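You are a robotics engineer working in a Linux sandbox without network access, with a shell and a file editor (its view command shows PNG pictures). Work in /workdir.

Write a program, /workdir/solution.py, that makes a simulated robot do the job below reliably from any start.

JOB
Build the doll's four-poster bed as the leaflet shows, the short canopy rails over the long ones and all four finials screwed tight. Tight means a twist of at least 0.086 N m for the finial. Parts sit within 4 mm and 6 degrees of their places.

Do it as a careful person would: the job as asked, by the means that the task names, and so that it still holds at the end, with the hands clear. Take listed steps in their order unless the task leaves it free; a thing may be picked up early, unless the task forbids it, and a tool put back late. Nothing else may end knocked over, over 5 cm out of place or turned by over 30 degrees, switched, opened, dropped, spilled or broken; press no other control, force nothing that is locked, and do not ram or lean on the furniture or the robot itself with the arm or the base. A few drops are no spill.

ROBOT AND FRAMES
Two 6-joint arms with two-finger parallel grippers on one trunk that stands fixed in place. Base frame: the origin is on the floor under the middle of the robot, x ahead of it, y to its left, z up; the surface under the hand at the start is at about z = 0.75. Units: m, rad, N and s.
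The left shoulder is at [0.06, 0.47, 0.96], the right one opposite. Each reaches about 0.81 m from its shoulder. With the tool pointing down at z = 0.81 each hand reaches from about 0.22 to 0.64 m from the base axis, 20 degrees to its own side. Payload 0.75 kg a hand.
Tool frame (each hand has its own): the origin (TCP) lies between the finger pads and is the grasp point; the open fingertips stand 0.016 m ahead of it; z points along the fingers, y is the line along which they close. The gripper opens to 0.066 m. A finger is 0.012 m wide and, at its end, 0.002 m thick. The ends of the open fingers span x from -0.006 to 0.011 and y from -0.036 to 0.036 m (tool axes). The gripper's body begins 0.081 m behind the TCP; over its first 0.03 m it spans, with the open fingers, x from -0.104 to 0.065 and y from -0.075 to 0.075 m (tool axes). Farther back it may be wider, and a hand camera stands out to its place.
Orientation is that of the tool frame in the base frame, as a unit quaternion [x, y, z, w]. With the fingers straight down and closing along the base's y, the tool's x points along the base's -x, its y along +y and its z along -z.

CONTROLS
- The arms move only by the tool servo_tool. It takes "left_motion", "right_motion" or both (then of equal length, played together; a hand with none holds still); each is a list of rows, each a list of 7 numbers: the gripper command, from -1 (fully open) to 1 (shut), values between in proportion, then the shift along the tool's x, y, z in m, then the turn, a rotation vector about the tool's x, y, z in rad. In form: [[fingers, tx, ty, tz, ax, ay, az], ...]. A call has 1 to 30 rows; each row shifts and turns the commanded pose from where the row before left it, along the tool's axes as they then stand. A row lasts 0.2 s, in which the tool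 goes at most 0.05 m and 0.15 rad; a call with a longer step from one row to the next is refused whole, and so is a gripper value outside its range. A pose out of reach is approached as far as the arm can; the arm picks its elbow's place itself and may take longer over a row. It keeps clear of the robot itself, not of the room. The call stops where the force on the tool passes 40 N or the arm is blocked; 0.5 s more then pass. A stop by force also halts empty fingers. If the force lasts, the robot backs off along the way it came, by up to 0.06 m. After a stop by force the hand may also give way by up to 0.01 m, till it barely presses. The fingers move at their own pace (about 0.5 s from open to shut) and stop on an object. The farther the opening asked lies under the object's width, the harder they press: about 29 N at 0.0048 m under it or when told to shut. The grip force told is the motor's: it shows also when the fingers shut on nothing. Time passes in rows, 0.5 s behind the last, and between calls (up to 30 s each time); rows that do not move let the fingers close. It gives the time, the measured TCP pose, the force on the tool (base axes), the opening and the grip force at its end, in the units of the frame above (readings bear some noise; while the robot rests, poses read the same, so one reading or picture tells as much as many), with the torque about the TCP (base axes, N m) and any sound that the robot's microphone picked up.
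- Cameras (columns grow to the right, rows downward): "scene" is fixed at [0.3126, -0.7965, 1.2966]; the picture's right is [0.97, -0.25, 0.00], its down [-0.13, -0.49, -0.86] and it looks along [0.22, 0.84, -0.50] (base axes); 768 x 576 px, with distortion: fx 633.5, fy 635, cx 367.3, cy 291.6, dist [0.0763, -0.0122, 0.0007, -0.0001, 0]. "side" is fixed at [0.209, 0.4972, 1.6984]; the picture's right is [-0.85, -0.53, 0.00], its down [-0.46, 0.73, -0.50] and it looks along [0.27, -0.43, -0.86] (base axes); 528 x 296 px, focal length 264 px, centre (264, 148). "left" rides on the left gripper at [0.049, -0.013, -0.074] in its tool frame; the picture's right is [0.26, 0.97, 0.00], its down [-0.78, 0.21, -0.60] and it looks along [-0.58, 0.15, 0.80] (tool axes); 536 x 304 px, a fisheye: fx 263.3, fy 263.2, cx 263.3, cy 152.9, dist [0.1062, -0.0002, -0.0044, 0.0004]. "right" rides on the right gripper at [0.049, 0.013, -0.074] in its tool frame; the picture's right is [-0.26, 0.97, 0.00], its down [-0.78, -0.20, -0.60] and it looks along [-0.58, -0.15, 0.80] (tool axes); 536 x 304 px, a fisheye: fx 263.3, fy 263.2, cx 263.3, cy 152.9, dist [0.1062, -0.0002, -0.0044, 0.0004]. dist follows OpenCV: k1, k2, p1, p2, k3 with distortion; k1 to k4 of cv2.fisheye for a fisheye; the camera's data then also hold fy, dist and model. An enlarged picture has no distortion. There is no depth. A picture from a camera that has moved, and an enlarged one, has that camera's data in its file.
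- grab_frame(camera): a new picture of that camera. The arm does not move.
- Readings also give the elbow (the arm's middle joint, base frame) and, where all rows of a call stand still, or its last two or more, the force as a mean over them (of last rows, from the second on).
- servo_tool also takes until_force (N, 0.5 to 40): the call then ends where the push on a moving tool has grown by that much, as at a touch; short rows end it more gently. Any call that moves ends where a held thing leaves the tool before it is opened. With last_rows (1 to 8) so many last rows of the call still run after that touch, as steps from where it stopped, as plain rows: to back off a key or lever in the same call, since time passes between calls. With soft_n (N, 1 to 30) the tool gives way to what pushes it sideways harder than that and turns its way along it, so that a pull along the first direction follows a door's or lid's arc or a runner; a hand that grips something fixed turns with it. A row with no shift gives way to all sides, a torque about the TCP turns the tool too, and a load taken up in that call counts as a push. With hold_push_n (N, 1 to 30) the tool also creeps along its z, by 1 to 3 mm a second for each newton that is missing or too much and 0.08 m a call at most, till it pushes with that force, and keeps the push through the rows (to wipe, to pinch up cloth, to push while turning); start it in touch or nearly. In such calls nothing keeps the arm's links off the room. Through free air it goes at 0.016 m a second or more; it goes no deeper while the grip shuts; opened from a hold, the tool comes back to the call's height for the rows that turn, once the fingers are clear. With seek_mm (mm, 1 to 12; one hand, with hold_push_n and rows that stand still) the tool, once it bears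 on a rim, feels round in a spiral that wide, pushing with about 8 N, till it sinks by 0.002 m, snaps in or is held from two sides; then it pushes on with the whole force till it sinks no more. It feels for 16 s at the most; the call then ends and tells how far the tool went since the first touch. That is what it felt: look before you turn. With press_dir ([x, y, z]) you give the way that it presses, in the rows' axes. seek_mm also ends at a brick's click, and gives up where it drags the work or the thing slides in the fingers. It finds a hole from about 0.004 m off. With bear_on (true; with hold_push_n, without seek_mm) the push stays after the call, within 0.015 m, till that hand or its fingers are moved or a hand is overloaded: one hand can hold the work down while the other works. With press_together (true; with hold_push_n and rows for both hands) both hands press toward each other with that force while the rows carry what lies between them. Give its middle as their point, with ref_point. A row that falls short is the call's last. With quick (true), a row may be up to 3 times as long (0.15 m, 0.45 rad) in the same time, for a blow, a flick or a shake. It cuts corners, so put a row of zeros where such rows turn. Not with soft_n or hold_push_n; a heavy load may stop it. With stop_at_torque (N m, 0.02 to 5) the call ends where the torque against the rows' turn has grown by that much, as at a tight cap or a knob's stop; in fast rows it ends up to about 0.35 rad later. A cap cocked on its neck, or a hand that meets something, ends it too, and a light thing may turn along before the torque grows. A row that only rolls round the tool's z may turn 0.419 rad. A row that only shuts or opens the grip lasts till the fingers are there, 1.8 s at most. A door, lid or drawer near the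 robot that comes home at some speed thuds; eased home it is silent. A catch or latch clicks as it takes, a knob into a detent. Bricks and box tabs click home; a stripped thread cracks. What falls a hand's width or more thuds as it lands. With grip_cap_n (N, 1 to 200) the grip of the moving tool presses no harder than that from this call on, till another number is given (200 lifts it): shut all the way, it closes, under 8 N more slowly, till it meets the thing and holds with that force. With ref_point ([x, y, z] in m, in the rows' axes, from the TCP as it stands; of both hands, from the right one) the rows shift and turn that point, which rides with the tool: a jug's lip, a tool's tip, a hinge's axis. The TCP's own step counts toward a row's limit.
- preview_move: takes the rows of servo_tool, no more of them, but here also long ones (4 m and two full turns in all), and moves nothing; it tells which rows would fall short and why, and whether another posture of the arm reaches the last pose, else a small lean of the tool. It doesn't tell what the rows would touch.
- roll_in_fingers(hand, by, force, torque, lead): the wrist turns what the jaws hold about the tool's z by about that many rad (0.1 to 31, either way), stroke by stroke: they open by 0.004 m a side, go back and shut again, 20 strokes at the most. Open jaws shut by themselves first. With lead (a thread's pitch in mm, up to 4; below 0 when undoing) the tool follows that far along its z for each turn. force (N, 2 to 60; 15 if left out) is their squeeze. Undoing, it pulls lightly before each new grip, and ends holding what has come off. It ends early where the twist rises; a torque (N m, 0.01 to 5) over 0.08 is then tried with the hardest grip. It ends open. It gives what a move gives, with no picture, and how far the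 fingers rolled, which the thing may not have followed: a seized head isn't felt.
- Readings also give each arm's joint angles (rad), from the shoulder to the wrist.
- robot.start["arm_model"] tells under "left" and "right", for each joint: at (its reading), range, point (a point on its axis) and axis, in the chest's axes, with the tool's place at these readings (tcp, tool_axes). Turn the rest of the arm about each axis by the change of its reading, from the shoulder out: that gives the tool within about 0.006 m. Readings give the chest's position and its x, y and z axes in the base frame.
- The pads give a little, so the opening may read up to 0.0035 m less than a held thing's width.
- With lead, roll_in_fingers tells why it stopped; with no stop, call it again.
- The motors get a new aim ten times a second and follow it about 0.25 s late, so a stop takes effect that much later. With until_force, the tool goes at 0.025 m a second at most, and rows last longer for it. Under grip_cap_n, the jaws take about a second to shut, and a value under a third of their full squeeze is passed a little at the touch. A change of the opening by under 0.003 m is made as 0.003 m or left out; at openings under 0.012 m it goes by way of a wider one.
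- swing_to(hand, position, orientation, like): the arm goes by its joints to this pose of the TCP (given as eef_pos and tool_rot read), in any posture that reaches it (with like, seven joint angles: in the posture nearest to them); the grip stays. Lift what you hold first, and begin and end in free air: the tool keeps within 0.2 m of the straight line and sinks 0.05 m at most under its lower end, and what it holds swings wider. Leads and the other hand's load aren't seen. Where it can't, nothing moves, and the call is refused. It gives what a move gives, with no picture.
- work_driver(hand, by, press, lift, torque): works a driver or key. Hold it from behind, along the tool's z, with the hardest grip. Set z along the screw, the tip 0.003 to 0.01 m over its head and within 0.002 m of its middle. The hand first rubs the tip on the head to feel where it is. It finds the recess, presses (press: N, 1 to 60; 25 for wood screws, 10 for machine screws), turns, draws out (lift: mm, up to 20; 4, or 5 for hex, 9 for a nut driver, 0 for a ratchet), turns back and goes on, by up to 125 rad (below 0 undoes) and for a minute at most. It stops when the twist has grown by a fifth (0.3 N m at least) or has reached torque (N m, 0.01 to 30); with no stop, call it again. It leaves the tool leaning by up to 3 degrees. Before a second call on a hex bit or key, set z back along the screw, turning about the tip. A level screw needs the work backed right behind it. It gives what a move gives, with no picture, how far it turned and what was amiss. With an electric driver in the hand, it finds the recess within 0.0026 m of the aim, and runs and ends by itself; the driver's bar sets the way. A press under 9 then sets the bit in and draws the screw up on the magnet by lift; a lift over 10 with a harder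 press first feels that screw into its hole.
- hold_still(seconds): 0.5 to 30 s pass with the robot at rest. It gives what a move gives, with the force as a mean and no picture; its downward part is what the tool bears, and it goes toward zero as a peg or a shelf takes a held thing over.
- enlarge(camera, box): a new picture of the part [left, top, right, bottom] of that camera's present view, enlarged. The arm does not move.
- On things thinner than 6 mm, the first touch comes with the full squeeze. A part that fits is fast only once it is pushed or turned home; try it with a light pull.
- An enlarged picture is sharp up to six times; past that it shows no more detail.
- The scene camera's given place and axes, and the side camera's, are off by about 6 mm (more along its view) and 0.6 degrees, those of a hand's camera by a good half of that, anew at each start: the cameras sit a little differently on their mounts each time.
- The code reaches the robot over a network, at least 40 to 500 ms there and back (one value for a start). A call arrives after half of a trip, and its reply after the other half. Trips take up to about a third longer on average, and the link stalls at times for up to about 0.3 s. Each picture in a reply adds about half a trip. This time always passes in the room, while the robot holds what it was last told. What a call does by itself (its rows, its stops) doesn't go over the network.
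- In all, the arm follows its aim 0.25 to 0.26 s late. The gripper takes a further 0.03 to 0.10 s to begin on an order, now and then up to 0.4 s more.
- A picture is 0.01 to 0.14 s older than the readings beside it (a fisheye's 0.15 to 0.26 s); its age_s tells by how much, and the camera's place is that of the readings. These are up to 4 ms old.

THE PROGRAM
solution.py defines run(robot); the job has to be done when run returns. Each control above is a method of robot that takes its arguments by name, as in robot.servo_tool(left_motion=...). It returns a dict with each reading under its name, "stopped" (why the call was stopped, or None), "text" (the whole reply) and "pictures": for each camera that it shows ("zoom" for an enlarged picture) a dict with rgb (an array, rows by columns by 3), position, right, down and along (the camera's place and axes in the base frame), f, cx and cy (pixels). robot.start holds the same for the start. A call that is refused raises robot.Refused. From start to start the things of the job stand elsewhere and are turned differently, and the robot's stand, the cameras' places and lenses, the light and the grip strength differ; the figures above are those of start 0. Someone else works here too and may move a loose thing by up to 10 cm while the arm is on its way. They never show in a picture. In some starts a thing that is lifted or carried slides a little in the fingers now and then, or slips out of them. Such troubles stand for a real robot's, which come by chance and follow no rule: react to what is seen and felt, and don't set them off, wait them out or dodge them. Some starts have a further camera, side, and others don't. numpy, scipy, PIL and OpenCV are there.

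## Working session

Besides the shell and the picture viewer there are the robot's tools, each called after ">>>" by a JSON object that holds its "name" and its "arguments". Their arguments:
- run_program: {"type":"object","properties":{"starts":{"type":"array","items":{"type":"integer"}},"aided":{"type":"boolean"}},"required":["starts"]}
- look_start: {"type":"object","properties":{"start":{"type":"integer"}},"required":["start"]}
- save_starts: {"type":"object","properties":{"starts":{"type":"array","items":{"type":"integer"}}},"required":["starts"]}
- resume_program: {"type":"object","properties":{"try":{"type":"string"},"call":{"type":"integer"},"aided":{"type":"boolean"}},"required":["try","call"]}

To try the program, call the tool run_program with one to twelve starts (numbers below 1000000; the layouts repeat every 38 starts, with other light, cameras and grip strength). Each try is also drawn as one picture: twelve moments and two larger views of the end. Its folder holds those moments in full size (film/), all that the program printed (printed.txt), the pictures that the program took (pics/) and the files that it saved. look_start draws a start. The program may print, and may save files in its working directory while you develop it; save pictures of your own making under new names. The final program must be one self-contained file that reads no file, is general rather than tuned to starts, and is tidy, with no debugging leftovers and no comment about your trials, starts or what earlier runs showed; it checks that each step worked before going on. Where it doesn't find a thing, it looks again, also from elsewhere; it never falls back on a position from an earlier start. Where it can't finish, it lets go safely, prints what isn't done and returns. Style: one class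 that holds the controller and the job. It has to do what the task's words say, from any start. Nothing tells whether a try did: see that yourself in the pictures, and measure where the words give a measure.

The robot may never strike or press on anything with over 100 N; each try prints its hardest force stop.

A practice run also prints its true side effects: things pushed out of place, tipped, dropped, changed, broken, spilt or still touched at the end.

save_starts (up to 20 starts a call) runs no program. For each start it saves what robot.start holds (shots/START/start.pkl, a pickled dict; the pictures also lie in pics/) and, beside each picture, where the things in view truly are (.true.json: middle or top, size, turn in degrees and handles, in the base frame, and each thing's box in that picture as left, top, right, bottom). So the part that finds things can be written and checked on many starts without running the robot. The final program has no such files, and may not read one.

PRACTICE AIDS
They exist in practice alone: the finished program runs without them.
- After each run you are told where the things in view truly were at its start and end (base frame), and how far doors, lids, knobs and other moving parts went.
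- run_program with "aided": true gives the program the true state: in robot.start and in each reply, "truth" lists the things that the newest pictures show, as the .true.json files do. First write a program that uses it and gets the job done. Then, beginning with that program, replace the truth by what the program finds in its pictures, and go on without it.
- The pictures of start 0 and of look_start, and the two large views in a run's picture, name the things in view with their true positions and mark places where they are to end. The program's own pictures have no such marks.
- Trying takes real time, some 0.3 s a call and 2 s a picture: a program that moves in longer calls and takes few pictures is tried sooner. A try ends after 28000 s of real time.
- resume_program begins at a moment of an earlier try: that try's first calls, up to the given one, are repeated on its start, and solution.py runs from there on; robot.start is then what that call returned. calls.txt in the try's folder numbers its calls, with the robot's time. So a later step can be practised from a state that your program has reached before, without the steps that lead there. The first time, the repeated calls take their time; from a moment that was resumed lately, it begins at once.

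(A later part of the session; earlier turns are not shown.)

```bash
cd /workdir && cat src/00*.py src/10_geom.py src/15_arm.py src/20_models.py
```

```text
import itertools
from types import SimpleNamespace as Record

import cv2
import numpy as np
from scipy.linalg import block_diag
from scipy.spatial import ConvexHull
from scipy.spatial.transform import Rotation

MM = 0.001
EX, EY, EZ = np.eye(3)


# ---------------------------------------------------------------- rigid motions

def unit(v):
    return v / np.maximum(np.linalg.norm(v, axis=-1, keepdims=True), 1e-12)


def rot(vector):
    """Rotation matrix of a rotation vector."""
    return cv2.Rodrigues(np.asarray(vector, float))[0]


def rotvec(R):
    """Rotation vector of a rotation matrix or pose."""
    v = np.array([R[2, 1] - R[1, 2], R[0, 2] - R[2, 0], R[1, 0] - R[0, 1]]) / 2
    sin, cos = np.linalg.norm(v), (R[0, 0] + R[1, 1] + R[2, 2] - 1) / 2
    if cos < -0.99:
        return cv2.Rodrigues(np.ascontiguousarray(R[:3, :3]))[0].ravel()
    return v if sin < 1e-9 else v * np.arctan2(sin, cos) / sin


def pose(R=None, p=(0, 0, 0)):
    T = np.eye(4)
    T[:3, 3] = p
    if R is not None:
        T[:3, :3] = R
    return T


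def shift(x, y, z):
    return pose(None, (x, y, z))


def turn(axis, angle):
    """Pose of a turn about an axis; many angles give many poses."""
    K = pose(skew(axis)) - np.diag([0, 0, 0, 1])
    angle = np.asarray(angle)[..., None, None]
    return np.eye(4) + np.sin(angle) * K + (1 - np.cos(angle)) * (K @ K)


def inv(T):
    result = np.zeros_like(T)
    result[..., :3, :3] = np.swapaxes(T[..., :3, :3], -1, -2)
    result[..., :3, 3:] = -result[..., :3, :3] @ T[..., :3, 3:]
    result[..., 3, 3] = 1
    return result


def apply(T, points):
    return np.asarray(points) @ np.swapaxes(T[..., :3, :3], -1, -2) + (T[:3, 3] if T.ndim == 2 else T[..., None, :3, 3])


def skew(v):
    return np.array([[0, -v[2], v[1]], [v[2], 0, -v[0]], [-v[1], v[0], 0]])


def nudge(step):
    """Pose of a small shift and turn."""
    return pose(rot(step[3:]), step[:3])


def twist(T):
    """The shift and turn that make up a pose."""
    return np.r_[T[:3, 3], rotvec(T)]


def adjoint(T):
    """Carries a small shift and turn from the axes of T into the axes that T is given in."""
    R = T[:3, :3]
    return np.block([[R, skew(T[:3, 3]) @ R], [np.zeros((3, 3)), R]])


# ---------------------------------------------------------------- shapes (built in mm)

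def solid(corners, material):
    """A convex piece, as its corners and its bounding planes."""
    corners = np.asarray(corners, float) * MM
    planes = np.unique(ConvexHull(corners).equations.round(7), axis=0)
    return Record(corners=corners, planes=planes, material=material)


def edge(a, b, normal_a, normal_b):
    """Samples of a sharp edge: point, tangent and the normals of its two faces."""
    a, b = np.asarray(a, float), np.asarray(b, float)
    count = max(1, int(np.linalg.norm(b - a) / 1.2))
    points = a + np.outer((np.arange(count) + 0.5) / count, b - a)
    return np.c_[points * MM, np.tile(np.r_[unit(b - a), normal_a, normal_b], (count, 1))]


def box(centre, size):
    return np.array([np.subtract(centre, np.divide(size, 2)), np.add(centre, np.divide(size, 2))])


def slab(x, y, length, width, bottom, top):
    return box((x, y, (bottom + top) / 2), (length, width, top - bottom))


def carve(block, cut):
    """The boxes that remain of a box when another is cut out of it."""
    if np.any(np.minimum(block[1], cut[1]) <= np.maximum(block[0], cut[0])):
        return [block]
    rest, block = [], block.copy()
    for axis, side in itertools.product((2, 0, 1), (0, 1)):
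        if block[0, axis] < cut[side, axis] < block[1, axis]:
            rest.append(block.copy())
            rest[-1][1 - side, axis] = block[side, axis] = cut[side, axis]
    return rest


def blocks(material, boxes, cuts=()):
    """A piece made of upright boxes, less the boxes cut out of them."""
    for cut in cuts:
        boxes = [rest for block in boxes for rest in carve(block, cut)]
    bounds = np.array(boxes)
    edges = []
    for axis in range(3):
        u, v = np.eye(3)[(axis + 1) % 3], np.eye(3)[(axis + 2) % 3]
        w, stops = np.eye(3)[axis], np.unique(bounds[:, :, axis].round(5))
        lines = {(round(b[i] @ u, 5), round(b[j] @ v, 5)) for b in boxes for i in (0, 1) for j in (0, 1)}
        quarters = np.array([(1, 1), (1, -1), (-1, 1), (-1, -1)])
        for a, b in sorted(lines):
            foot = a * u + b * v
            probes = foot + np.outer((stops[1:] + stops[:-1]) / 2, w)[:, None] + 0.001 * quarters @ [u, v]
            probes = probes[:, :, None]
            filled = ((probes > bounds[:, 0]) & (probes < bounds[:, 1])).all(-1).any(-1)
            for pattern, run in itertools.groupby(range(len(filled)), lambda k: tuple(filled[k])):
                if sum(pattern) == 1:
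                    run, (su, sv) = list(run), -quarters[np.argmax(pattern)]
                    edges.append(edge(foot + stops[run[0]] * w, foot + stops[run[-1] + 1] * w, su * u, sv * v))
    solids = [solid(list(itertools.product(*block.T)), material) for block in boxes]
    return Record(solids=solids, edges=edges, flanks=[])


def plate(material, contour, thickness, pieces=(slice(None),)):
    """A board: its contour runs anticlockwise in y and z and falls into convex pieces; its thickness lies along x."""
    ring, half = np.array([(0, y, z) for y, z in contour], float), EX * thickness / 2
    normals = unit(np.cross(np.roll(ring, -1, 0) - ring, EX))
    edges = [edge(a + side * half, b + side * half, normal, side * EX)
             for a, b, normal in zip(ring, np.roll(ring, -1, 0), normals) for side in (1, -1)]
    edges += [edge(a - half, a + half, before, after)
              for a, before, after in zip(ring, np.roll(normals, 1, 0), normals)
              if before @ after < 0.8 and np.cross(before, after)[0] > 0]
    return Record(solids=[solid(np.r_[ring[k] + half, ring[k] - half], material) for k in pieces], edges=edges, flanks=[])


def circle(x, z, radius, normal_a, normal_b):
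    """Samples of a round edge about an upright axis; its normals are given as (outward, upward)."""
    angle = np.linspace(0, 2 * np.pi, max(24, int(5 * radius)), endpoint=False)
    out = np.c_[np.cos(angle), np.sin(angle), 0 * angle]
    return np.c_[(out * radius + (x, 0, z)) * MM, np.cross(EZ, out),
                 out * normal_a[0] + EZ * normal_a[1], out * normal_b[0] + EZ * normal_b[1]]


def turned(material, profile, rims=()):
    """A piece turned about z from (height, radius) pairs; rims are the pairs that show as sharp edges."""
    profile = np.array(profile, float)
    angle = np.linspace(0, 2 * np.pi, 12, endpoint=False)
    out = np.c_[np.cos(angle), np.sin(angle), 0 * angle]
    solids, flanks, normals = [], [], [(0, -1)]
    for (z0, r0), (z1, r1) in zip(profile, profile[1:]):
        solids.append(solid(np.r_[out * r0 + EZ * z0, out * r1 + EZ * z1], material))
        count = max(1, int((z1 - z0) / 1.2))
        part = (np.arange(count) + 0.5) / count
        slope = (r1 - r0) / (z1 - z0)
        flanks.append(np.c_[(z0 + part * (z1 - z0)) * MM, (r0 + part * (r1 - r0)) * MM, np.full(count, slope)])
        normals.append(unit(np.array([1, -slope])))
    normals.append((0, 1))
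    edges = [circle(0, *profile[k], normals[:-1][k], normals[1:][k]) for k in rims]
    return Record(solids=solids, edges=edges, flanks=flanks)


def shape(*pieces, marks=(), rounding=0.0):
    """Joins pieces, and further edges, into the model of one thing."""
    solids = [s for piece in pieces for s in piece.solids]
    edges = [e for piece in pieces for e in piece.edges] + list(marks)
    flanks = [f for piece in pieces for f in piece.flanks]
    lines = np.repeat(np.arange(len(edges) + 2 * len(flanks)), [len(e) for e in edges + flanks + flanks])
    edges, flanks = np.vstack(edges), np.vstack(flanks + [np.zeros((0, 3))])
    corners = np.vstack([s.corners for s in solids])
    return Record(
        bounds=np.array([corners.min(0), corners.max(0)]), middle=(corners.min(0) + corners.max(0)) / 2,
        planes=np.vstack([s.planes for s in solids]).astype(np.float32),
        firsts=np.cumsum([0] + [len(s.planes) for s in solids[:-1]]),
        materials=np.array([s.material for s in solids]), boxes=np.array([len(s.planes) == 6 for s in solids]),
        balls=np.r_[edges[::6, :4] * (1, 1, 1, 0), np.pad(flanks[::4, :2], ((0, 0), (2, 0)))],
        corners=corners, edges=edges, flanks=flanks, lines=lines, rounding=rounding * MM)


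def outline(model, eye):
    """Points, tangents and line numbers of the edges and silhouettes that face an eye (model's axes)."""
    point, tangent, normal_a, normal_b = np.hsplit(model.edges, 4)
    sight, outward = unit(eye - point), normal_a + normal_b
    facing = np.array([(sight * normal_a).sum(1), (sight * normal_b).sum(1)])
    sideways = unit(np.cross(sight, tangent))
    sideways *= np.sign((sideways * outward).sum(1, keepdims=True))
    seen_at = np.where(facing.min(0)[:, None] > 0, unit(outward), sideways)
    square = np.abs((normal_a * normal_b).sum(1, keepdims=True)) < 0.1
    points, tangents, keep = [point + square * model.rounding * (seen_at - outward)], [tangent], [facing.max(0) > 0.05]
    z, radius, slope = model.flanks.T
    cos = (radius + slope * (eye[2] - z)) / max(np.hypot(eye[0], eye[1]), 1e-9)
    for side in (1, -1):
        angle = np.arctan2(eye[1], eye[0]) + side * np.arccos(np.clip(cos, -1, 1))
        out = np.c_[np.cos(angle), np.sin(angle), 0 * angle]
        points.append(out * radius[:, None] + np.outer(z, EZ))
        tangents.append(unit(out * slope[:, None] + EZ))
        keep.append(np.abs(cos) < 0.98)
    keep = np.concatenate(keep)
    return np.vstack(points)[keep], np.vstack(tangents)[keep], model.lines[keep]


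def trace(model, eye, rays):
    """How far along each ray (in its own lengths) the model is first hit, and the material there."""
    depth, material = np.full(len(rays), np.inf), np.zeros(len(rays), int)
    steps = (model.bounds[:, None] - eye) / np.where(rays == 0, 1e-12, rays)
    near = np.flatnonzero(np.maximum(steps.min(0).max(1), 0) < steps.max(0).min(1))
    if len(near):
        normals = model.planes[:, :3]
        rate = normals @ rays[near].T.astype(np.float32) + np.float32(1e-12)
        at = -(normals @ eye + model.planes[:, 3]).astype(np.float32)[:, None] / rate
        enter = np.maximum.reduceat(np.where(rate < 0, at, 0), model.firsts)
        leave = np.minimum.reduceat(np.where(rate > 0, at, 1e9), model.firsts)
        enter[enter >= leave] = np.inf
        depth[near], material[near] = enter.min(0), model.materials[enter.argmin(0)]
    return depth, material


def distance(model, points, within=0.06):
    """About how far points lie outside the model (below zero inside it)."""
    result = np.linalg.norm(np.maximum(0, np.maximum(model.bounds[0] - points, points - model.bounds[1])), axis=1)
    near = np.flatnonzero(result < within)
    if len(near):
        height = model.planes[:, :3] @ points[near].T.astype(np.float32) + model.planes[:, 3:]
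        beyond = np.maximum.reduceat(height, model.firsts)
        diagonal = np.sqrt(np.add.reduceat(np.maximum(height, 0) ** 2, model.firsts))
        exact = np.where(model.boxes[:, None] & (beyond > 0), diagonal, beyond).min(0)
        result[near] = np.where(result[near] > 0, np.maximum(exact, result[near]), exact)
    return result


# ---------------------------------------------------------------- the arms

SHOULDER = np.array([0.06, 0.47, 0.96])
ELBOW_OFFSET, LINK, HAND = 0.05955, 0.3, 0.1997
UPPER_ARM = np.hypot(ELBOW_OFFSET, LINK)
JOINTS = [(EZ, pose()), (EY, pose()), (EY, shift(ELBOW_OFFSET, 0, LINK) @ turn(EY, -np.pi / 2)),
          (EX, shift(LINK, 0, 0)), (EY, pose()), (EX, pose())]
FLANGE = shift(HAND, 0, 0) @ turn(EY, np.pi / 2)
JOINT_RANGE = np.array([(-2.0, -1.7, 0.36, -2.95, 0.2, -2.95), (2.0, 1.17, 2.5, 2.95, 2.1, 2.95)])
JOINT_STIFFNESS = np.array([43, 265, 227, 78, 37, 10.4])
READING_NOISE = np.array([0.1, 0.1, 0.1, 1, 1, 1]) / 1000
WIDEST = 0.066
CAMERA_MOUNTS = {'left': nudge(np.array([48.75, -12.75, -74.54, -543.8, -418.4, 1264.5]) / 1000),
                 'right': nudge(np.array([47.8, 13.36, -73.84, -447.9, -582.5, 1759.1]) / 1000)}


def links(q):
    """Poses of the six links and of the tool, from the shoulder, for one set of joint angles or many."""
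    poses = [pose()]
    for k, (axis, offset) in enumerate(JOINTS):
        poses.append(poses[-1] @ offset @ turn(axis, q[..., k]))
    return poses[1:] + [poses[-1] @ FLANGE]


def screws(q):
    """The shift and turn of the tool, in its own axes, that each joint makes."""
    *poses, tool = links(q)
    return np.array([adjoint(inv(tool) @ T)[:, 3:] @ axis for T, (axis, _) in zip(poses, JOINTS)]).T


def joint_angles(tool):
    """Joint angles for poses of the tool from the shoulder, with the elbow up; stretched where out of reach."""
    wrist = tool @ inv(FLANGE)
    x, y, z = np.moveaxis(wrist[..., :3, 3], -1, 0)
    waist, rise, span = np.arctan2(y, x), np.arctan2(z, np.hypot(x, y)), np.sqrt(x * x + y * y + z * z)
    above = np.arccos(np.clip((UPPER_ARM ** 2 + span ** 2 - LINK ** 2) / (2 * UPPER_ARM * span), -1, 1))
    below = np.arccos(np.clip((LINK ** 2 + span ** 2 - UPPER_ARM ** 2) / (2 * LINK * span), -1, 1))
    shoulder, pitch = np.pi / 2 - rise - above - np.arctan2(ELBOW_OFFSET, LINK), below - rise
    M = turn(EY, -pitch) @ turn(EZ, -waist) @ wrist
    return np.stack([waist, shoulder, pitch - shoulder + np.pi / 2, np.arctan2(M[..., 1, 0], -M[..., 2, 0]),
                     np.arccos(np.clip(M[..., 0, 0], -1, 1)), np.arctan2(M[..., 0, 1], M[..., 0, 2])], -1)


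def dead_band(q):
    """How far each joint's command must lead it, downward and upward, before friction lets it move."""
    return np.array([(-2.5, -19 - 16 * np.sin(q[1] + 0.2), -11, -2.5, -3, -3), (2.5, 11, 6, 2.5, 3, 3)]) / 1000


def rods(*segments):
    """Balls (x, y, z, radius) strung between pairs of balls that are given in mm."""
    balls = []
    for a, b in np.array(segments, float):
        part, length = 0, max(np.linalg.norm(b[:3] - a[:3]), 1e-6)
        while part < 1 - 0.3 * b[3] / length:
            balls.append(a + (b - a) * part)
            part += 1.1 * balls[-1][3] / length
        balls.append(b)
    return np.array(balls) * MM


FINGER = rods([(0.5, 1.8, 14.7, 2), (-24, 10, -50, 10.5)], [(7, 1.8, 14.7, 2), (14, 6.5, -24, 7)],
              [(20, 8.5, -36, 9), (18, 11, -54, 12)], [(3, 4.5, -4, 5), (-2, 13, -52, 13.5)],
              [(-9, 12, -70, 16), (9, 12, -70, 16)])
PALM = rods([(-15, -60, -97, 21), (-15, 60, -97, 21)], [(7, -60, -97, 21), (7, 60, -97, 21)],
            [(-99, -10, -110, 16), (-45, -10, -127, 16)], [(-99, 10, -110, 16), (-45, 10, -127, 16)],
            [(-5, 0, -135, 37), (-5, 0, -200, 37)])
HAND_CAMERA = rods([(50, -13, -84, 17), (30, -13, -98, 13)])
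ARM_BALLS = {1: rods([(0, 0, 225, 45), (0, 0, 300, 45)]), 2: rods([(0, 0, 0, 50), (270, 0, 0, 36)])}


def hand_balls(side, opening):
    """Balls that fill a hand, in its tool's axes; side is 1 for the left hand and -1 for the right."""
    shut = np.r_[FINGER, FINGER * (1, -1, 1, 1), PALM, HAND_CAMERA * (1, side, 1, 1)]
    slide = np.zeros_like(shut)
    slide[:2 * len(FINGER), 1] = np.repeat([0.5, -0.5], len(FINGER))
    return shut + np.multiply.outer(opening, slide)


def moved(T, balls):
    centres = apply(T, balls[..., :3])
    return np.concatenate([centres, np.broadcast_to(balls[..., 3:], centres.shape[:-1] + (1,))], -1)


def gap_between(balls, others):
    """The least gap between each of many sets of balls and one further set."""
    a, b = balls[..., :3], others[:, :3]
    squares = (a * a).sum(-1)[..., None] + (b * b).sum(-1) - 2 * a @ b.T
    return ((np.sqrt(np.abs(squares)) - others[:, 3]).min(-1) - balls[..., 3]).min(-1)


# ---------------------------------------------------------------- the kit (sizes in mm)

TABLE = 0.75
OTHER, RED, PALE, GREY, BRASS = range(5)
CORNERS = list(itertools.product((-135, 135), (80, -80)))
POCKETS = (-87, -29, 29, 87)


def spins(count):
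    return turn(EZ, np.linspace(0, 2 * np.pi, count, endpoint=False))


def holds(width, points, depths, tilts, cost, faces=(pose(),)):
    """Ways to grip a part across the y of some faces, at points (x, z) that lie a depth beyond the TCP."""
    return [Record(tool=shift(x * MM, y * MM, z * MM) @ face @ turn(EY, np.pi - np.radians(tilt)) @ flip
                   @ shift(-3 * MM, 0, -depth * MM), width=width * MM, cost=cost(x + y, z, depth, tilt))
            for (x, y, z), depth, tilt, face, flip in itertools.product(points, depths, tilts, faces, spins(2))]


def kind(name, model, grips=(), alike=2, entry=0, ends=((0, 0, 0),), rests=(pose(),)):
    """A sort of thing: its shape, grips, symmetry, how deep its ends enter their seat and how it can lie."""
    grips = [g for g in grips if min(
        (distance(model, b[:, :3]) - b[:, 3]).min()
        for b in (moved(g.tool, hand_balls(side, g.width + 16 * MM)) for side in (1, -1))) > 5 * MM]
    return Record(name=name, model=model, alike=spins(alike), entry=entry * MM, ends=np.array(ends) * MM,
                  grips=np.array([g.tool for g in grips]), widths=np.array([g.width for g in grips]),
                  costs=np.array([g.cost for g in grips]),
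                  rests=[shift(0, 0, -apply(T, model.corners)[:, 2].min()) @ shift(*-apply(T, model.middle)[:2], 0) @ T
                         for T in rests])


def strip(name, length, width, height, stations, entry, holes=()):
    """A slat or a canopy rail."""
    rims = [circle(x, z, 3.45, (0, up), (0, up)) for x in holes for z, up in ((height, 1), (0, -1))]
    model = shape(blocks(RED if holes else PALE, [slab(0, 0, length, width, 0, height)]), marks=rims, rounding=0.8)
    points = [(x, 0, height / 2) for x in stations]
    by_edges = holds(width, points, (7, 17.5 - height / 2), range(-60, 61, 10),
                     lambda x, z, depth, tilt: (x / 100) ** 2 + (tilt / 60) ** 2 + depth / 3)
    by_faces = holds(height, points, (6,), range(-45, 46, 15),
                     lambda x, z, depth, tilt: 4 + (x / 100) ** 2, turn(EX, (np.pi / 2, -np.pi / 2)))
    return kind(name, model, by_edges + by_faces, entry=entry, ends=np.outer(holes or (-76, 76), EX),
                rests=turn(EX, (0, np.pi / 2)))


def board(name, height):
    """A headboard or footboard."""
    def arch(y):
        return height - 89.4 + np.sqrt(89.4 ** 2 - y ** 2)
    tongue = [(-40, 13), (-40, 0), (40, 0), (40, 13)]
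    panel = [(62, 13)] + [(y, arch(y)) for y in np.linspace(62, -62, 15)] + [(-62, 13)]
    model = shape(plate(RED, tongue + panel, 8, (slice(4), slice(4, None))), rounding=0.8)
    points = [(0, y, arch(y) - 18) for y in (-44, -22, 0, 22, 44)]
    grips = holds(8, points, (0,), range(-90, 91, 15),
                  lambda x, z, depth, tilt: (x / 30) ** 2 + (tilt / 60) ** 2, [turn(EZ, np.pi / 2)])
    return kind(name, model, grips, entry=13, ends=np.outer((-40, 40), EY), rests=turn(EY, (0, np.pi / 2)))


def post():
    profile = [(42, 7), (47, 10), (52, 7), (59, 9), (67, 9.9), (149, 6.9), (154, 9), (165, 9)]
    model = shape(blocks(RED, [slab(0, 0, 10.8, 10.8, 0, 17), slab(0, 0, 19.8, 19.8, 17, 42)]), turned(RED, profile, [-1]),
                  turned(BRASS, [(165, 2.9), (188, 2.9), (189, 2)], [-1]), rounding=0.8)
    grips = [g for z in (72, 100, 128, 158) for g in holds(
        2 * np.interp(z, *np.transpose(profile)), [(0, 0, z)], (0,), (0, 20, 35, 50, 65, 80, 95, 115),
        lambda x, z, depth, tilt: z / 60 + (tilt / 70) ** 2, spins(16))]
    return kind('post', model, grips, alike=4, entry=17, rests=turn(EY, (0, np.pi / 2)))


def finial():
    profile = [(0, 7.5), (3.5, 10.5), (12, 10.5), (17.5, 9.4), (22.5, 5.5), (26, 1.3)]
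    grips = holds(21, [(0, 0, 8.5)], (5, 10), (0, 15, 25, 35, 45, 55, 65, 78, 90, 110),
                  lambda x, z, depth, tilt: (tilt / 50) ** 2 + depth / 10, spins(24))
    return kind('finial', shape(turned(BRASS, profile, [0])), grips, alike=24, entry=8,
                rests=turn(EY, (0, np.radians(95))))


def frame():
    beams = [slab(x, y, 26, 26, 24, 60) for x, y in CORNERS]
    beams += [slab(0, y, 250, 16, 28, 56) for y in (-80, 80)] + [slab(x, 0, 20, 140, 28, 56) for x in (-135, 135)]
    cuts = [slab(x, y, 11.4, 11.4, 42, 70) for x, y in CORNERS]
    cuts += [slab(x, 0, 8.4, 80.4, 42, 70) for x in (-135, 135)] + [slab(x, 0, 27, 164.2, 50, 70) for x in POCKETS]
    feet = Record(solids=blocks(RED, [slab(x, y, 16, 16, 0, 24) for x, y in CORNERS]).solids, edges=[], flanks=[])
    return kind('frame', shape(blocks(RED, beams, cuts), feet, rounding=0.5))


def tray(name, base, fittings, contents):
    """A tray of the kit with the parts that come on it, as (kind, x, y, z); only its upper edges show well."""
    pieces = [blocks(GREY, [base]), blocks(PALE, fittings)]
    for piece in pieces:
        piece.edges = [e for e in piece.edges if e[0, 8] + e[0, 11] > 0]
    result = kind(name, shape(*pieces, rounding=1), alike=1)
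    result.contents = [(sort, shift(x * MM, y * MM, z * MM)) for sort, x, y, z in contents]
    return result


FRAME, POST, FINIAL = frame(), post(), finial()
HEADBOARD, FOOTBOARD = board('headboard', 105), board('footboard', 68)
SLAT = strip('slat', 163, 26, 10, (-66, -50, -30, 0, 30, 50, 66), 6)
LONG_RAIL = strip('long rail', 298, 18, 8, range(-105, 106, 35), 24, (-135, 135))
SHORT_RAIL = strip('short rail', 188, 18, 8, (-72, -50, -25, 0, 25, 50, 72), 16, (-80, 80))
TRAYS = [
    tray('rail tray', slab(0, 0, 322, 84, 0, 8), [slab(x, 0, 10, 76, 8, 16) for x in (-90, 90)],
         [(LONG_RAIL, 0, y, 16) for y in (-26, 26)]),
    tray('slat tray', slab(0, 0, 210, 330, 0, 8), [slab(x, 0, 10, 316, 8, 16) for x in (-50, 50)],
         [(SLAT, 0, y, 16) for y in (-142, -84, -26, 32)] + [(SHORT_RAIL, 0, y, 16) for y in (88, 142)]),
    tray('post tray', slab(0, 4.5, 230, 301, 0, 8), [slab(0, 0, 170, 132, 8, 22), slab(0, 135, 210, 34, 8, 26)],
         [(HEADBOARD, -45, 0, 9), (FOOTBOARD, 45, 0, 9)] + [(POST, x, 135, 9) for x in (-84, -28, 28, 84)])]
ROBOT_STAND = kind('stand', shape(blocks(OTHER, [slab(-100, 0, 580, 1400, 0, 835)]
                                         + [slab(20, y, 290, 220, 835, 990) for y in (-470, 470)])))
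LEAFLET = kind('leaflet', shape(plate(OTHER, [(140, 0), (340, 0), (295, 280), (280, 280)], 500)))

# The leaflet's steps, as (kind, seat). The frame's x points to the foot end, its y away from the robot.
STEPS = [(sort, shift(x * MM, y * MM, z * MM) @ turn(EZ, np.radians(yaw))) for sort, x, y, z, yaw in (
    [(SLAT, x, 0, 50, 90) for x in POCKETS]
    + [(HEADBOARD, -135, 0, 43, 0), (FOOTBOARD, 135, 0, 43, 0)]
    + [(POST, x, y, 43, 0) for x, y in CORNERS]
    + [(LONG_RAIL, 0, y, 208, 0) for y in (80, -80)]
    + [(SHORT_RAIL, x, 0, 216, 90) for x in (-135, 135)]
    + [(FINIAL, x, y, 224, 0) for x, y in CORNERS])]

BACK = shift(0, 0, -0.045)  # where the tool waits before it closes in on a part
HOVER = 0.015  # how far a carried part stays over its seat
PLAY = 0.012  # how much wider than a part the fingers opencat: 'src/00*.py': No such file or directory
```

```bash
cd /workdir && cat src/25_pictures.py src/30_belief.py src/40_seeing.py
```

```text
# ---------------------------------------------------------------- pictures

TONE_AXES = np.array([(1, -1, 0), (0, 0.6, -0.6), (0.1, 0.1, 0.1)], np.float32)
COLOURS = np.array([(205, 182, 152), (130, 80, 60), (240, 212, 155), (122, 132, 132), (160, 125, 50)])
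TONES = np.log(COLOURS + 12) @ TONE_AXES.T
CREDIBLE = 0.5


def fisheye(lens, rays):
    """Pixels of a fisheye picture that rays (x/z, y/z) fall on."""
    radius = np.linalg.norm(rays, axis=1, keepdims=True) + 1e-9
    angle = np.arctan(radius)
    bent = angle * np.polyval([*lens['dist'][::-1], 1], angle ** 2)
    return rays / radius * bent * lens['f'] + (lens['cx'], lens['cy'])


def project(view, points):
    return points[..., :2] / np.maximum(points[..., 2:], MM) * view.f + view.centre


def sight_rays(view, pixels):
    return np.c_[(pixels - view.centre) / view.f, np.ones(len(pixels))]


def ball_depths(view, balls):
    """How far off the nearest ball (camera's axes) is, at every fourth pixel."""
    rows, columns = np.mgrid[1.5:view.size[1]:4, 1.5:view.size[0]:4]
    rays = unit(sight_rays(view, np.c_[columns.ravel(), rows.ravel()])).astype(np.float32)
    reach = np.linalg.norm(balls[:, :3], axis=1)
    depth = np.full(len(rays), 9, np.float32)
    for k in np.argsort(-reach):
        if balls[k, 2] > balls[k, 3]:
            depth[rays @ balls[k, :3].astype(np.float32) > np.sqrt(reach[k] ** 2 - balls[k, 3] ** 2)] = reach[k]
    return cv2.erode(depth.reshape(rows.shape), np.ones((3, 3)))


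def slopes(view, level):
    """The change of tone across and down a picture that is halved in size so many times."""
    if level not in view.slopes:
        tones = view.tones
        for _ in range(level):
            tones = cv2.pyrDown(tones)
        both = np.dstack([cv2.Sobel(tones, -1, 1, 0, scale=0.35), cv2.Sobel(tones, -1, 0, 1, scale=0.35)])
        fingers = (view.arm_depth < 0.11).astype(np.float32)
        both[cv2.resize(fingers, tones.shape[1::-1], interpolation=cv2.INTER_AREA) > 0.1] = 0
        both[[0, -1]] = both[:, [0, -1]] = 0
        view.slopes[level] = both
    return view.slopes[level]


def evidence(view, marks, pixels, level):
    """How well the picture bears out each of many placings (pixels) of a set of edge marks."""
    field = slopes(view, level)
    height, width, _ = field.shape
    at = np.clip(np.rint(pixels / 2 ** level), 0, (width - 1, height - 1)).astype(np.int32)
    found = field.reshape(-1, 6).take((at[..., 1] * width + at[..., 0]).T, axis=0)
    expected = marks.contrast / ((marks.contrast ** 2).sum(1, keepdims=True) + 1e-9)
    across, along = (np.kron(way[:, :, None], np.eye(3)) for way in (marks.normal, marks.tangent))
    change = found @ np.dstack([across, along, across @ expected[:, :, None]]).astype(np.float32)
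    energy = change[..., :6] ** 2 @ np.repeat(np.eye(2, dtype=np.float32), 3, 0)
    edged = (energy[..., 0] - energy[..., 1]) / (energy[..., 0] + energy[..., 1] + 0.003)
    return (0.5 * edged + np.clip(change[..., 6], -0.4, 0.7)).mean(0)


def coarse_step(view, marks, doubt, random):
    """The likeliest shift and turn of a thing within its doubt, by a search that narrows step by step."""
    root = np.linalg.cholesky(doubt + 1e-14 * np.eye(6))
    _, reach, ways = np.linalg.svd((marks.flow @ root).reshape(-1, 6) / np.sqrt(len(marks.flow)), full_matrices=False)
    root, best, scale = root @ ways.T, np.zeros((1, 6)), 1.4 * reach[0]
    flow = (marks.flow @ root).reshape(-1, 6)
    while scale > 0.7:
        sizes = np.minimum(1.4 if len(best) == 1 else 0.7, scale / reach) * (reach > 0.2 * scale)
        count = 800 if len(best) == 1 else 360
        tries = np.r_[best, np.resize(best, (count, 6)) + random.standard_normal((count, 6)) * sizes]
        level = int(np.clip(np.log2(scale / 1.1), 0, 4))
        score = evidence(view, marks, marks.pixel + (tries @ flow.T).reshape(len(tries), -1, 2), level)
        best = tries[np.argsort(0.004 * (tries ** 2).sum(1) - score)[:8]]
        scale *= 0.4 if count == 800 else 0.7
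    return root @ best[0]


def edge_peaks(view, marks, span=7):
    """Offsets along each mark's normal and the strength of the edges that lie there."""
    offsets = np.arange(-span - 2, span + 3)
    line = marks.pixel[:, None] + marks.normal[:, None] * offsets[:, None]
    colours = np.mean([cv2.remap(view.image, (line + side * marks.tangent[:, None]).astype(np.float32), None,
                                 cv2.INTER_LINEAR, borderMode=cv2.BORDER_REPLICATE) for side in (-2, 0, 2)], 0)
    change = np.linalg.norm(colours[:, 2:] - colours[:, :-2], axis=2)
    before, here, after = change[:, :-2], change[:, 1:-1], change[:, 2:]
    between = np.clip(0.5 * (before - after) / np.minimum(before - 2 * here + after, -1e-6), -1, 1)
    return offsets[2:-2] + between, here * ((here >= before) & (here > after) & (here > 5))


def fine_step(view, marks, doubt, start, slack):
    """Fits marks, which lie at a first step from a thing's believed pose, to the nearest edges."""
    offsets, strength = edge_peaks(view, marks)
    each = np.arange(len(offsets))
    rates = np.c_[np.einsum('ij,ijk->ik', marks.normal, marks.flow), marks.outward * marks.scale]
    tolerance = np.hypot(0.7, 0.3 * MM * marks.scale)
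    _, line, counts = np.unique(marks.line, return_inverse=True, return_counts=True)
    trust = 1 / (0.4 ** 2 + counts[line] * (0.15 ** 2 + (0.12 * MM * marks.scale) ** 2))
    prior = np.linalg.inv(block_diag(doubt + 1e-14 * np.eye(6), (0.25 * MM) ** 2))
    step = start = np.r_[start, 0]
    for width in np.geomspace(slack, 1, 8):
        expected = rates @ (step - start)
        near = np.exp(-0.5 * ((offsets - expected[:, None]) / (width * tolerance[:, None])) ** 2)
        chosen = (np.sqrt(strength) * near).argmax(1)
        miss = np.where(strength[each, chosen] > 0, (offsets[each, chosen] - expected) / tolerance, 99)
        weight = trust * np.minimum(1, strength[each, chosen] / 20) / (1 + (miss / (0.9 * width)) ** 2) ** 2
        information = (rates.T * weight) @ rates
        pull = (rates.T * weight) @ (offsets[each, chosen] + rates @ start)
        step = np.linalg.solve(information + prior, pull)
    swell = information[:6, 6] / (information[6, 6] + prior[6, 6])
    matched = (np.abs(miss) < 1) * np.sqrt(strength[each, chosen] / np.maximum(strength.max(1), 12))
    return Record(step=step[:6], information=information[:6, :6] - np.outer(swell, information[6, :6]),
                  pull=pull[:6] - swell * pull[6], surprise=np.sqrt(step @ prior @ step), marks=marks, matched=matched,
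                  quality=np.average(matched, weights=0.4 + marks.contrast.any(1)))


def subset(marks, chosen):
    return Record(**{name: values[chosen] for name, values in vars(marks).items()})


def thinned(marks, count):
    return subset(marks, np.unique(np.linspace(0, len(marks.pixel) - 1, count).astype(int)))


class BedBuilder:
    """Controls both arms and builds the bed.

    All poses hang in one tree (arms, cameras, trays, parts) and share one covariance, so that each
    picture corrects the arms' own errors as well as the places of the things that it shows.
    """

    def __init__(self, robot):
        self.robot = robot
        self.random = np.random.default_rng(0)
        self.nodes, self.things, self.covariance = [], [], np.zeros((0, 0))
        self.arms = [self.add_arm('left', 1), self.add_arm('right', -1)]
        self.keep_outs = [self.add_node(None, pose(), 0, kind=ROBOT_STAND)]
        self.floor = TABLE + 0.22
        self.frame, self.trays = None, []
        self.read(robot.start)

    # ------------------------------------------------------------ what is believed

    def add_node(self, parent, place, doubt, **more):
        """A pose in its parent's axes; doubts are given in mm and mrad."""
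        number = len(self.nodes)
        node = Record(number=number, parent=parent, place=place, screws=np.eye(6),
                      states=slice(6 * number, 6 * number + 6), **more)
        self.covariance = block_diag(self.covariance, np.diag((np.ones(6) * doubt / 1000) ** 2))
        self.nodes.append(node)
        return node

    def add_arm(self, name, side):
        shoulder = SHOULDER * (1, side, 1)
        base = self.add_node(None, shift(*shoulder), (6, 6, 1.5, 7, 7, 1))
        joints = self.add_node(base, pose(), (18, 10, 8, 50, 30, 35))
        tool = self.add_node(joints, pose(), 0)
        camera = self.add_node(tool, CAMERA_MOUNTS[name], (3.5, 3, 5, 5, 5, 4))
        lens = {key: self.robot.start['pictures'][name][key] for key in ('f', 'cx', 'cy', 'dist')}
        lens['size'] = self.robot.start['pictures'][name]['rgb'].shape[1::-1]
        return Record(name=name, side=side, shoulder=shoulder, signs=np.array([-side, 1, 1, -side, 1, -side]),
                      base=base, joints=joints, tool=tool, camera=camera, lens=lens,
                      offsets=np.zeros(6), q=np.zeros(6), aim=None, opening=WIDEST, grip=WIDEST, load=None)

    def add_thing(self, sort, parent, place, doubt):
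        self.things.append(self.add_node(parent, place, doubt, kind=sort))
        return self.things[-1]

    def other(self, arm):
        return self.arms[arm is self.arms[0]]

    def where(self, node):
        return pose() if node is None else self.where(node.parent) @ node.place

    def family(self, thing):
        return [thing] + [other for other in self.things if other.parent is thing]

    def sensitivity(self, node):
        """How a node's pose in the base frame changes with all the states."""
        if node is None:
            return np.zeros((6, len(self.covariance)))
        rates = self.sensitivity(node.parent)
        rates[:, node.states] = adjoint(self.where(node)) @ node.screws
        return rates

    def relation(self, node, reference):
        """How a node's pose against another changes with all the states, in the node's own axes."""
        return adjoint(inv(self.where(node))) @ (self.sensitivity(node) - self.sensitivity(reference))

    def attach(self, node, parent):
        change = np.eye(len(self.covariance))
        change[node.states] = self.relation(node, parent)
        self.covariance = change @ self.covariance @ change.T
        node.place, node.parent = inv(self.where(parent)) @ self.where(node), parent

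    def reframe(self, node, change):
        """Describes a symmetrical thing by other axes."""
        carry = adjoint(inv(change))
        self.covariance[node.states] = carry @ self.covariance[node.states]
        self.covariance[:, node.states] = self.covariance[:, node.states] @ carry.T
        node.place = node.place @ change

    def looseness(self, node, doubt, about=None):
        """The covariance of a node that may have moved about a pose (else about its middle, in base axes)."""
        if about is None:
            about = shift(*apply(self.where(node), node.kind.model.middle))
        root = adjoint(inv(self.where(node)) @ about) * np.divide(doubt, 1000)
        return root @ root.T

    def loosen(self, node, doubt, about=None):
        self.covariance[node.states, node.states] += self.looseness(node, doubt, about)

    def reset(self, node, parent, place, doubt):
        node.parent, node.place = parent, place
        self.covariance[node.states] = self.covariance[:, node.states] = 0
        self.covariance[node.states, node.states] = np.diag((np.ones(6) * doubt / 1000) ** 2)

    def learn(self, rates, information, pull):
        """Takes in a measurement of one relation, given in information form."""
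        shared = self.covariance @ rates.T
        gain = shared @ np.linalg.inv(np.eye(6) + information @ rates @ shared)
        change = gain @ pull
        self.covariance -= gain @ information @ shared.T
        self.covariance = (self.covariance + self.covariance.T) / 2 + np.diag((0.06 * change) ** 2)
        for node in self.nodes:
            node.place = node.place @ nudge(change[node.states])
        for arm in self.arms:
            arm.offsets = arm.offsets + change[arm.joints.states]
            self.pose_joints(arm)

    def assume(self, node, reference, place, doubt, about=pose()):
        """Takes in that a node has a place against another, to within a doubt about a pose on the node."""
        information = np.diag((1000 / np.array(doubt)) ** 2)
        miss = twist(inv(self.where(node) @ about) @ self.where(reference) @ place @ about)
        self.learn(adjoint(inv(about)) @ self.relation(node, reference), information, information @ miss)

    @staticmethod
    def pose_joints(arm):
        arm.joints.place, arm.joints.screws = links(arm.q + arm.offsets)[-1], screws(arm.q + arm.offsets)

    def read(self, reply):
        """Takes in the readings of a reply; the tool's pose refines the coarser joint angles."""
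        for arm in self.arms:
            q = np.delete(reply[f'{arm.name}_joint angles'], 2) * arm.signs
            tool = pose(Rotation.from_quat(reply[f'{arm.name}_tool_rot']).as_matrix(),
                        reply[f'{arm.name}_eef_pos'] - arm.shoulder)
            rates, miss = screws(q) / READING_NOISE[:, None], twist(inv(links(q)[-1]) @ tool) / READING_NOISE
            q += np.linalg.solve(rates.T @ rates + np.eye(6) / 0.0006 ** 2, rates.T @ miss)
            fresh = min(1, np.abs(q - arm.q).max() / 0.1)
            if fresh > 0.02:
                kept = np.sqrt(1 - fresh)
                self.covariance[arm.tool.states] *= kept
                self.covariance[:, arm.tool.states] *= kept
                self.covariance[arm.tool.states, arm.tool.states] += fresh * np.diag(np.repeat([0.2e-3, 1.3e-3], 3) ** 2)
                arm.tool.place = nudge(kept * twist(arm.tool.place))
            arm.q, arm.opening = q, reply[f'{arm.name}_opening']
            if arm.aim is None:
                arm.aim = q
            self.pose_joints(arm)
        return reply

    # ------------------------------------------------------------ seeing

    def photograph(self, arm, points):
        """An enlarged picture from a hand's camera that takes in some points."""
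        local = apply(inv(self.where(arm.camera)), points)
        rays = np.clip(local[:, :2] / np.maximum(local[:, 2:], 0.02), (-1.1, -1.3), (1.1, 0.8))
        middle = np.clip((rays.min(0) + rays.max(0)) / 2, (-0.7, -0.58), (0.7, 0.58))
        half = max(1.15 * np.abs(rays - middle).max(), 0.06 / max(np.median(local[:, 2]), 0.06), 0.18)
        ends = np.clip(fisheye(arm.lens, middle + [(-half, 0), (half, 0)]), 3, np.subtract(arm.lens['size'], 3))
        box = [int(v) for v in np.r_[ends.min(0) - 2, ends.max(0) + 3]]
        return self.develop(arm, self.robot.enlarge(camera=arm.name, box=box)['pictures']['zoom'])

    def develop(self, arm, picture):
        axes = Rotation.from_matrix(np.transpose([picture[key] for key in ('right', 'down', 'along')])).as_matrix()
        mount = inv(links(arm.q)[-1]) @ pose(axes, picture['position'] - arm.shoulder)
        image = cv2.GaussianBlur(picture['rgb'].astype(np.float32), (0, 0), 0.7)
        view = Record(arm=arm, lens=inv(CAMERA_MOUNTS[arm.name]) @ mount, f=picture['f'], image=image,
                      centre=np.array([picture['cx'], picture['cy']]) - 0.5, size=np.array(image.shape[1::-1]),
                      tones=cv2.transform(np.log(image + 12), TONE_AXES), slopes={})
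        balls = np.vstack([self.balls(each, each.q, each.opening) for each in self.arms])
        view.arm_depth = ball_depths(view, moved(inv(self.eye(view)), balls))
        return view

    def eye(self, view):
        return self.where(view.arm.camera) @ view.lens

    def cast(self, origin, rays, things):
        """How far along each ray a thing is first hit, its material and its number."""
        depth, material, owner = np.full(len(rays), np.inf), np.zeros(len(rays), int), np.full(len(rays), -1)
        for thing in things:
            back = inv(self.where(thing))
            hit, stuff = trace(thing.kind.model, apply(back, origin), rays @ back[:3, :3].T)
            nearer = hit < depth
            depth[nearer], material[nearer], owner[nearer] = hit[nearer], stuff[nearer], thing.number
        return depth, material, owner

    def marks(self, view, group, spacing, alone=False):
        """Where the edges of some things should show, and how they flow as the first of them moves."""
        eye, root, found = self.eye(view), self.where(group[0]), []
        for thing in group:
            T = inv(eye) @ self.where(thing)
            points, tangents, lines = outline(thing.kind.model, inv(T)[:3, 3])
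            found.append((apply(T, points), tangents @ T[:3, :3].T, lines + 1000 * thing.number))
        point, tangent, line = map(np.concatenate, zip(*found))
        pixel = project(view, point)
        marks = Record(point=point, pixel=pixel, line=line, tangent=unit(project(view, point + 1e-4 * tangent) - pixel))
        keep = np.zeros(len(line), bool)
        cell = np.clip(pixel // spacing, -400, 400).astype(int)
        keep[np.unique(line * 10 ** 6 + cell @ (1000, 1), return_index=True)[1]] = True
        if not alone:
            at = np.clip(pixel, 0, view.size - 4).astype(int) // 4
            keep &= (point[:, 2] > 0.02) & ((pixel > 4) & (pixel < view.size - 5)).all(1)
            keep &= view.arm_depth[at[:, 1], at[:, 0]] > np.linalg.norm(point, axis=1)
        marks = subset(marks, keep)
        marks.normal, depth = marks.tangent[:, ::-1] * (-1, 1), marks.point[:, 2]
        marks.scale = view.f / depth
        aside = marks.normal * (1.5 + 0.4 * MM * marks.scale)[:, None]
        rays = sight_rays(view, np.r_[marks.pixel, marks.pixel - aside, marks.pixel + aside]) @ eye[:3, :3].T
        hit, material, owner = (a.reshape(3, -1) for a in self.cast(eye[:3, 3], rays, group if alone else self.things))
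        own = owner == marks.line // 1000
        marks.contrast, marks.outward = TONES[material[2]] - TONES[material[1]], own[1] * 1.0 - own[2]
        T = inv(eye) @ root
        shifts = np.dstack([np.tile(np.eye(2), (len(depth), 1, 1)), -marks.point[:, :2] / depth[:, None]])
        shifts = shifts * marks.scale[:, None, None] @ T[:3, :3]
        marks.flow = np.dstack([shifts, np.cross(apply(inv(T), marks.point)[:, None], shifts)])
        return subset(marks, (hit[0] > depth - 2 * MM) & (own | (hit > depth - 4 * MM)).all(0))

    def match(self, view, thing, doubt, whole=False):
        """Fits a thing's shape to a picture, within a doubt; nothing is believed yet."""
        home, fit = thing.place, None
        marks = self.marks(view, self.family(thing), 9)
        if len(marks.pixel) >= 8:
            step = coarse_step(view, thinned(marks, 160), doubt, self.random)
            if np.abs(marks.flow @ step).mean() > 8:
                thing.place = home @ nudge(step)
                marks = self.marks(view, self.family(thing), 9)
                if len(marks.pixel) >= 8:
                    step = twist(nudge(step) @ nudge(coarse_step(view, thinned(marks, 160), doubt / 9, self.random)))
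            for slack in (2.5, 1.5):
                thing.place = home @ nudge(step)
                marks = self.marks(view, self.family(thing) if whole else [thing], 5)
                fit = fine_step(view, marks, doubt, step, slack) if len(marks.pixel) >= 12 else None
                step = fit.step if fit else step
        thing.place = home
        return fit

    def observe(self, view, thing, stray=None):
        """Corrects the beliefs by how a thing shows in a picture; stray is how far it may have got, if it fits badly.

        Gives how well it fits, from 0 to 1, or None where it is out of sight.
        """
        rates = self.relation(thing, view.arm.camera)
        doubt, extra = rates @ self.covariance @ rates.T, 0
        fit = self.match(view, thing, doubt)
        if fit and stray is not None and (fit.quality < 0.7 or fit.surprise > 3.5):
            wider = self.match(view, thing, doubt + stray)
            if wider and wider.quality > fit.quality + (0.08 if fit.surprise < 4.5 else -0.02):
                fit, extra = wider, stray
        if fit and fit.quality > CREDIBLE:
            self.covariance[thing.states, thing.states] += extra
            self.learn(rates, fit.information, fit.pull)
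        return fit and fit.quality

    def corners(self, thing):
        return apply(self.where(thing), list(itertools.product(*thing.kind.model.bounds.T)))

    def ground(self, points, things):
        """The height of the table, or of the things on it, under some points."""
        above = np.r_[points[:, :2].mean(0), TABLE + 20]
        depth = self.cast(above, np.c_[points[:, :2], np.full(len(points), TABLE)] - above, things)[0]
        return TABLE + 20 * (1 - np.minimum(depth, 1))

    def candidates(self, view, thing, middle, extent, count):
        """The poses at rest, within an area of the table, where a picture looks most like a thing."""
        sort, group, eye, home = thing.kind, self.family(thing), self.eye(view), (thing.parent, thing.place)
        radius = np.linalg.norm(np.ptp(sort.model.bounds, axis=0)) / 2
        scale = view.f / np.linalg.norm(eye[:3, 3] - (*middle, TABLE))
        level = int(np.clip(np.round(np.log2(scale * np.clip(radius / 30, 2.5 * MM, 6 * MM))), 0, 4))
        pitch = 1.4 * 2 ** level / scale
        spots = np.mgrid[-extent[0]:extent[0]:pitch, -extent[1]:extent[1]:pitch].reshape(2, -1).T + middle
        supports = [other for other in self.things if other not in group and len(sort.grips) and not self.holder(other)]
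        spots = np.c_[spots, self.ground(spots, supports)]
        seen = project(view, apply(inv(eye), spots))
        spots, found = spots[((seen > 0) & (seen < view.size)).all(1)], []
        if not len(spots):
            return []
        centre = spots.mean(0)
        moves = ((spots - centre) @ eye[:3, :3]).astype(np.float32)
        for rest in sort.rests:
            full = 2 * np.pi / (len(sort.alike) if rest[2, 2] > 0.99 else 1)
            for yaw in np.arange(0, full, min(0.5, 2.5 * pitch / radius)):
                thing.parent, thing.place = None, shift(*centre) @ turn(EZ, yaw) @ rest
                marks = thinned(self.marks(view, group, 4, alone=True), int(np.clip(radius / MM, 30, 90)))
                score = evidence(view, marks, project(view, marks.point.astype(np.float32) + moves[:, None]), level)
                for _ in range(count):
                    k = score.argmax()
                    found.append((score[k], shift(*spots[k]) @ turn(EZ, yaw) @ rest))
                    score[np.linalg.norm(spots - spots[k], axis=1) < 0.018] = -1
        thing.parent, thing.place = home
        best = []
        for _, place in sorted(found, key=lambda entry: -entry[0]):
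            at = apply(place, sort.model.middle)
            if len(best) < count and all(np.linalg.norm(at - apply(T, sort.model.middle)) > 0.015 for T in best):
                best.append(place)
        return best

    def holder(self, thing):
        return next((arm for arm in self.arms if arm.load is thing), None)

    def viewpoints(self, arm, target, distances, rises, clear=0.025):
        """Joint angles, in free air, from which the hand's camera sees a point over its fingertips."""
        count = 2500
        aims = (shift(*target) @ turn(EZ, self.random.uniform(-np.pi, np.pi, count))
                @ turn(EY, np.pi / 2 + np.radians(self.random.uniform(*rises, count)))
                @ turn(EZ, self.random.uniform(-np.pi, np.pi, count)))
        aims[:, :3, 3] -= aims[:, :3, 2] * self.random.uniform(*distances, (count, 1))
        q = self.reach(arm, aims @ turn(EX, -0.42) @ inv(arm.camera.place))
        chosen = np.flatnonzero(self.within_range(q) & (q[:, 4] > 0.35))[:250]
        chosen = chosen[self.clearance(arm, q[chosen], WIDEST) > clear]
        return q[chosen], aims[chosen, :3, 3]
```

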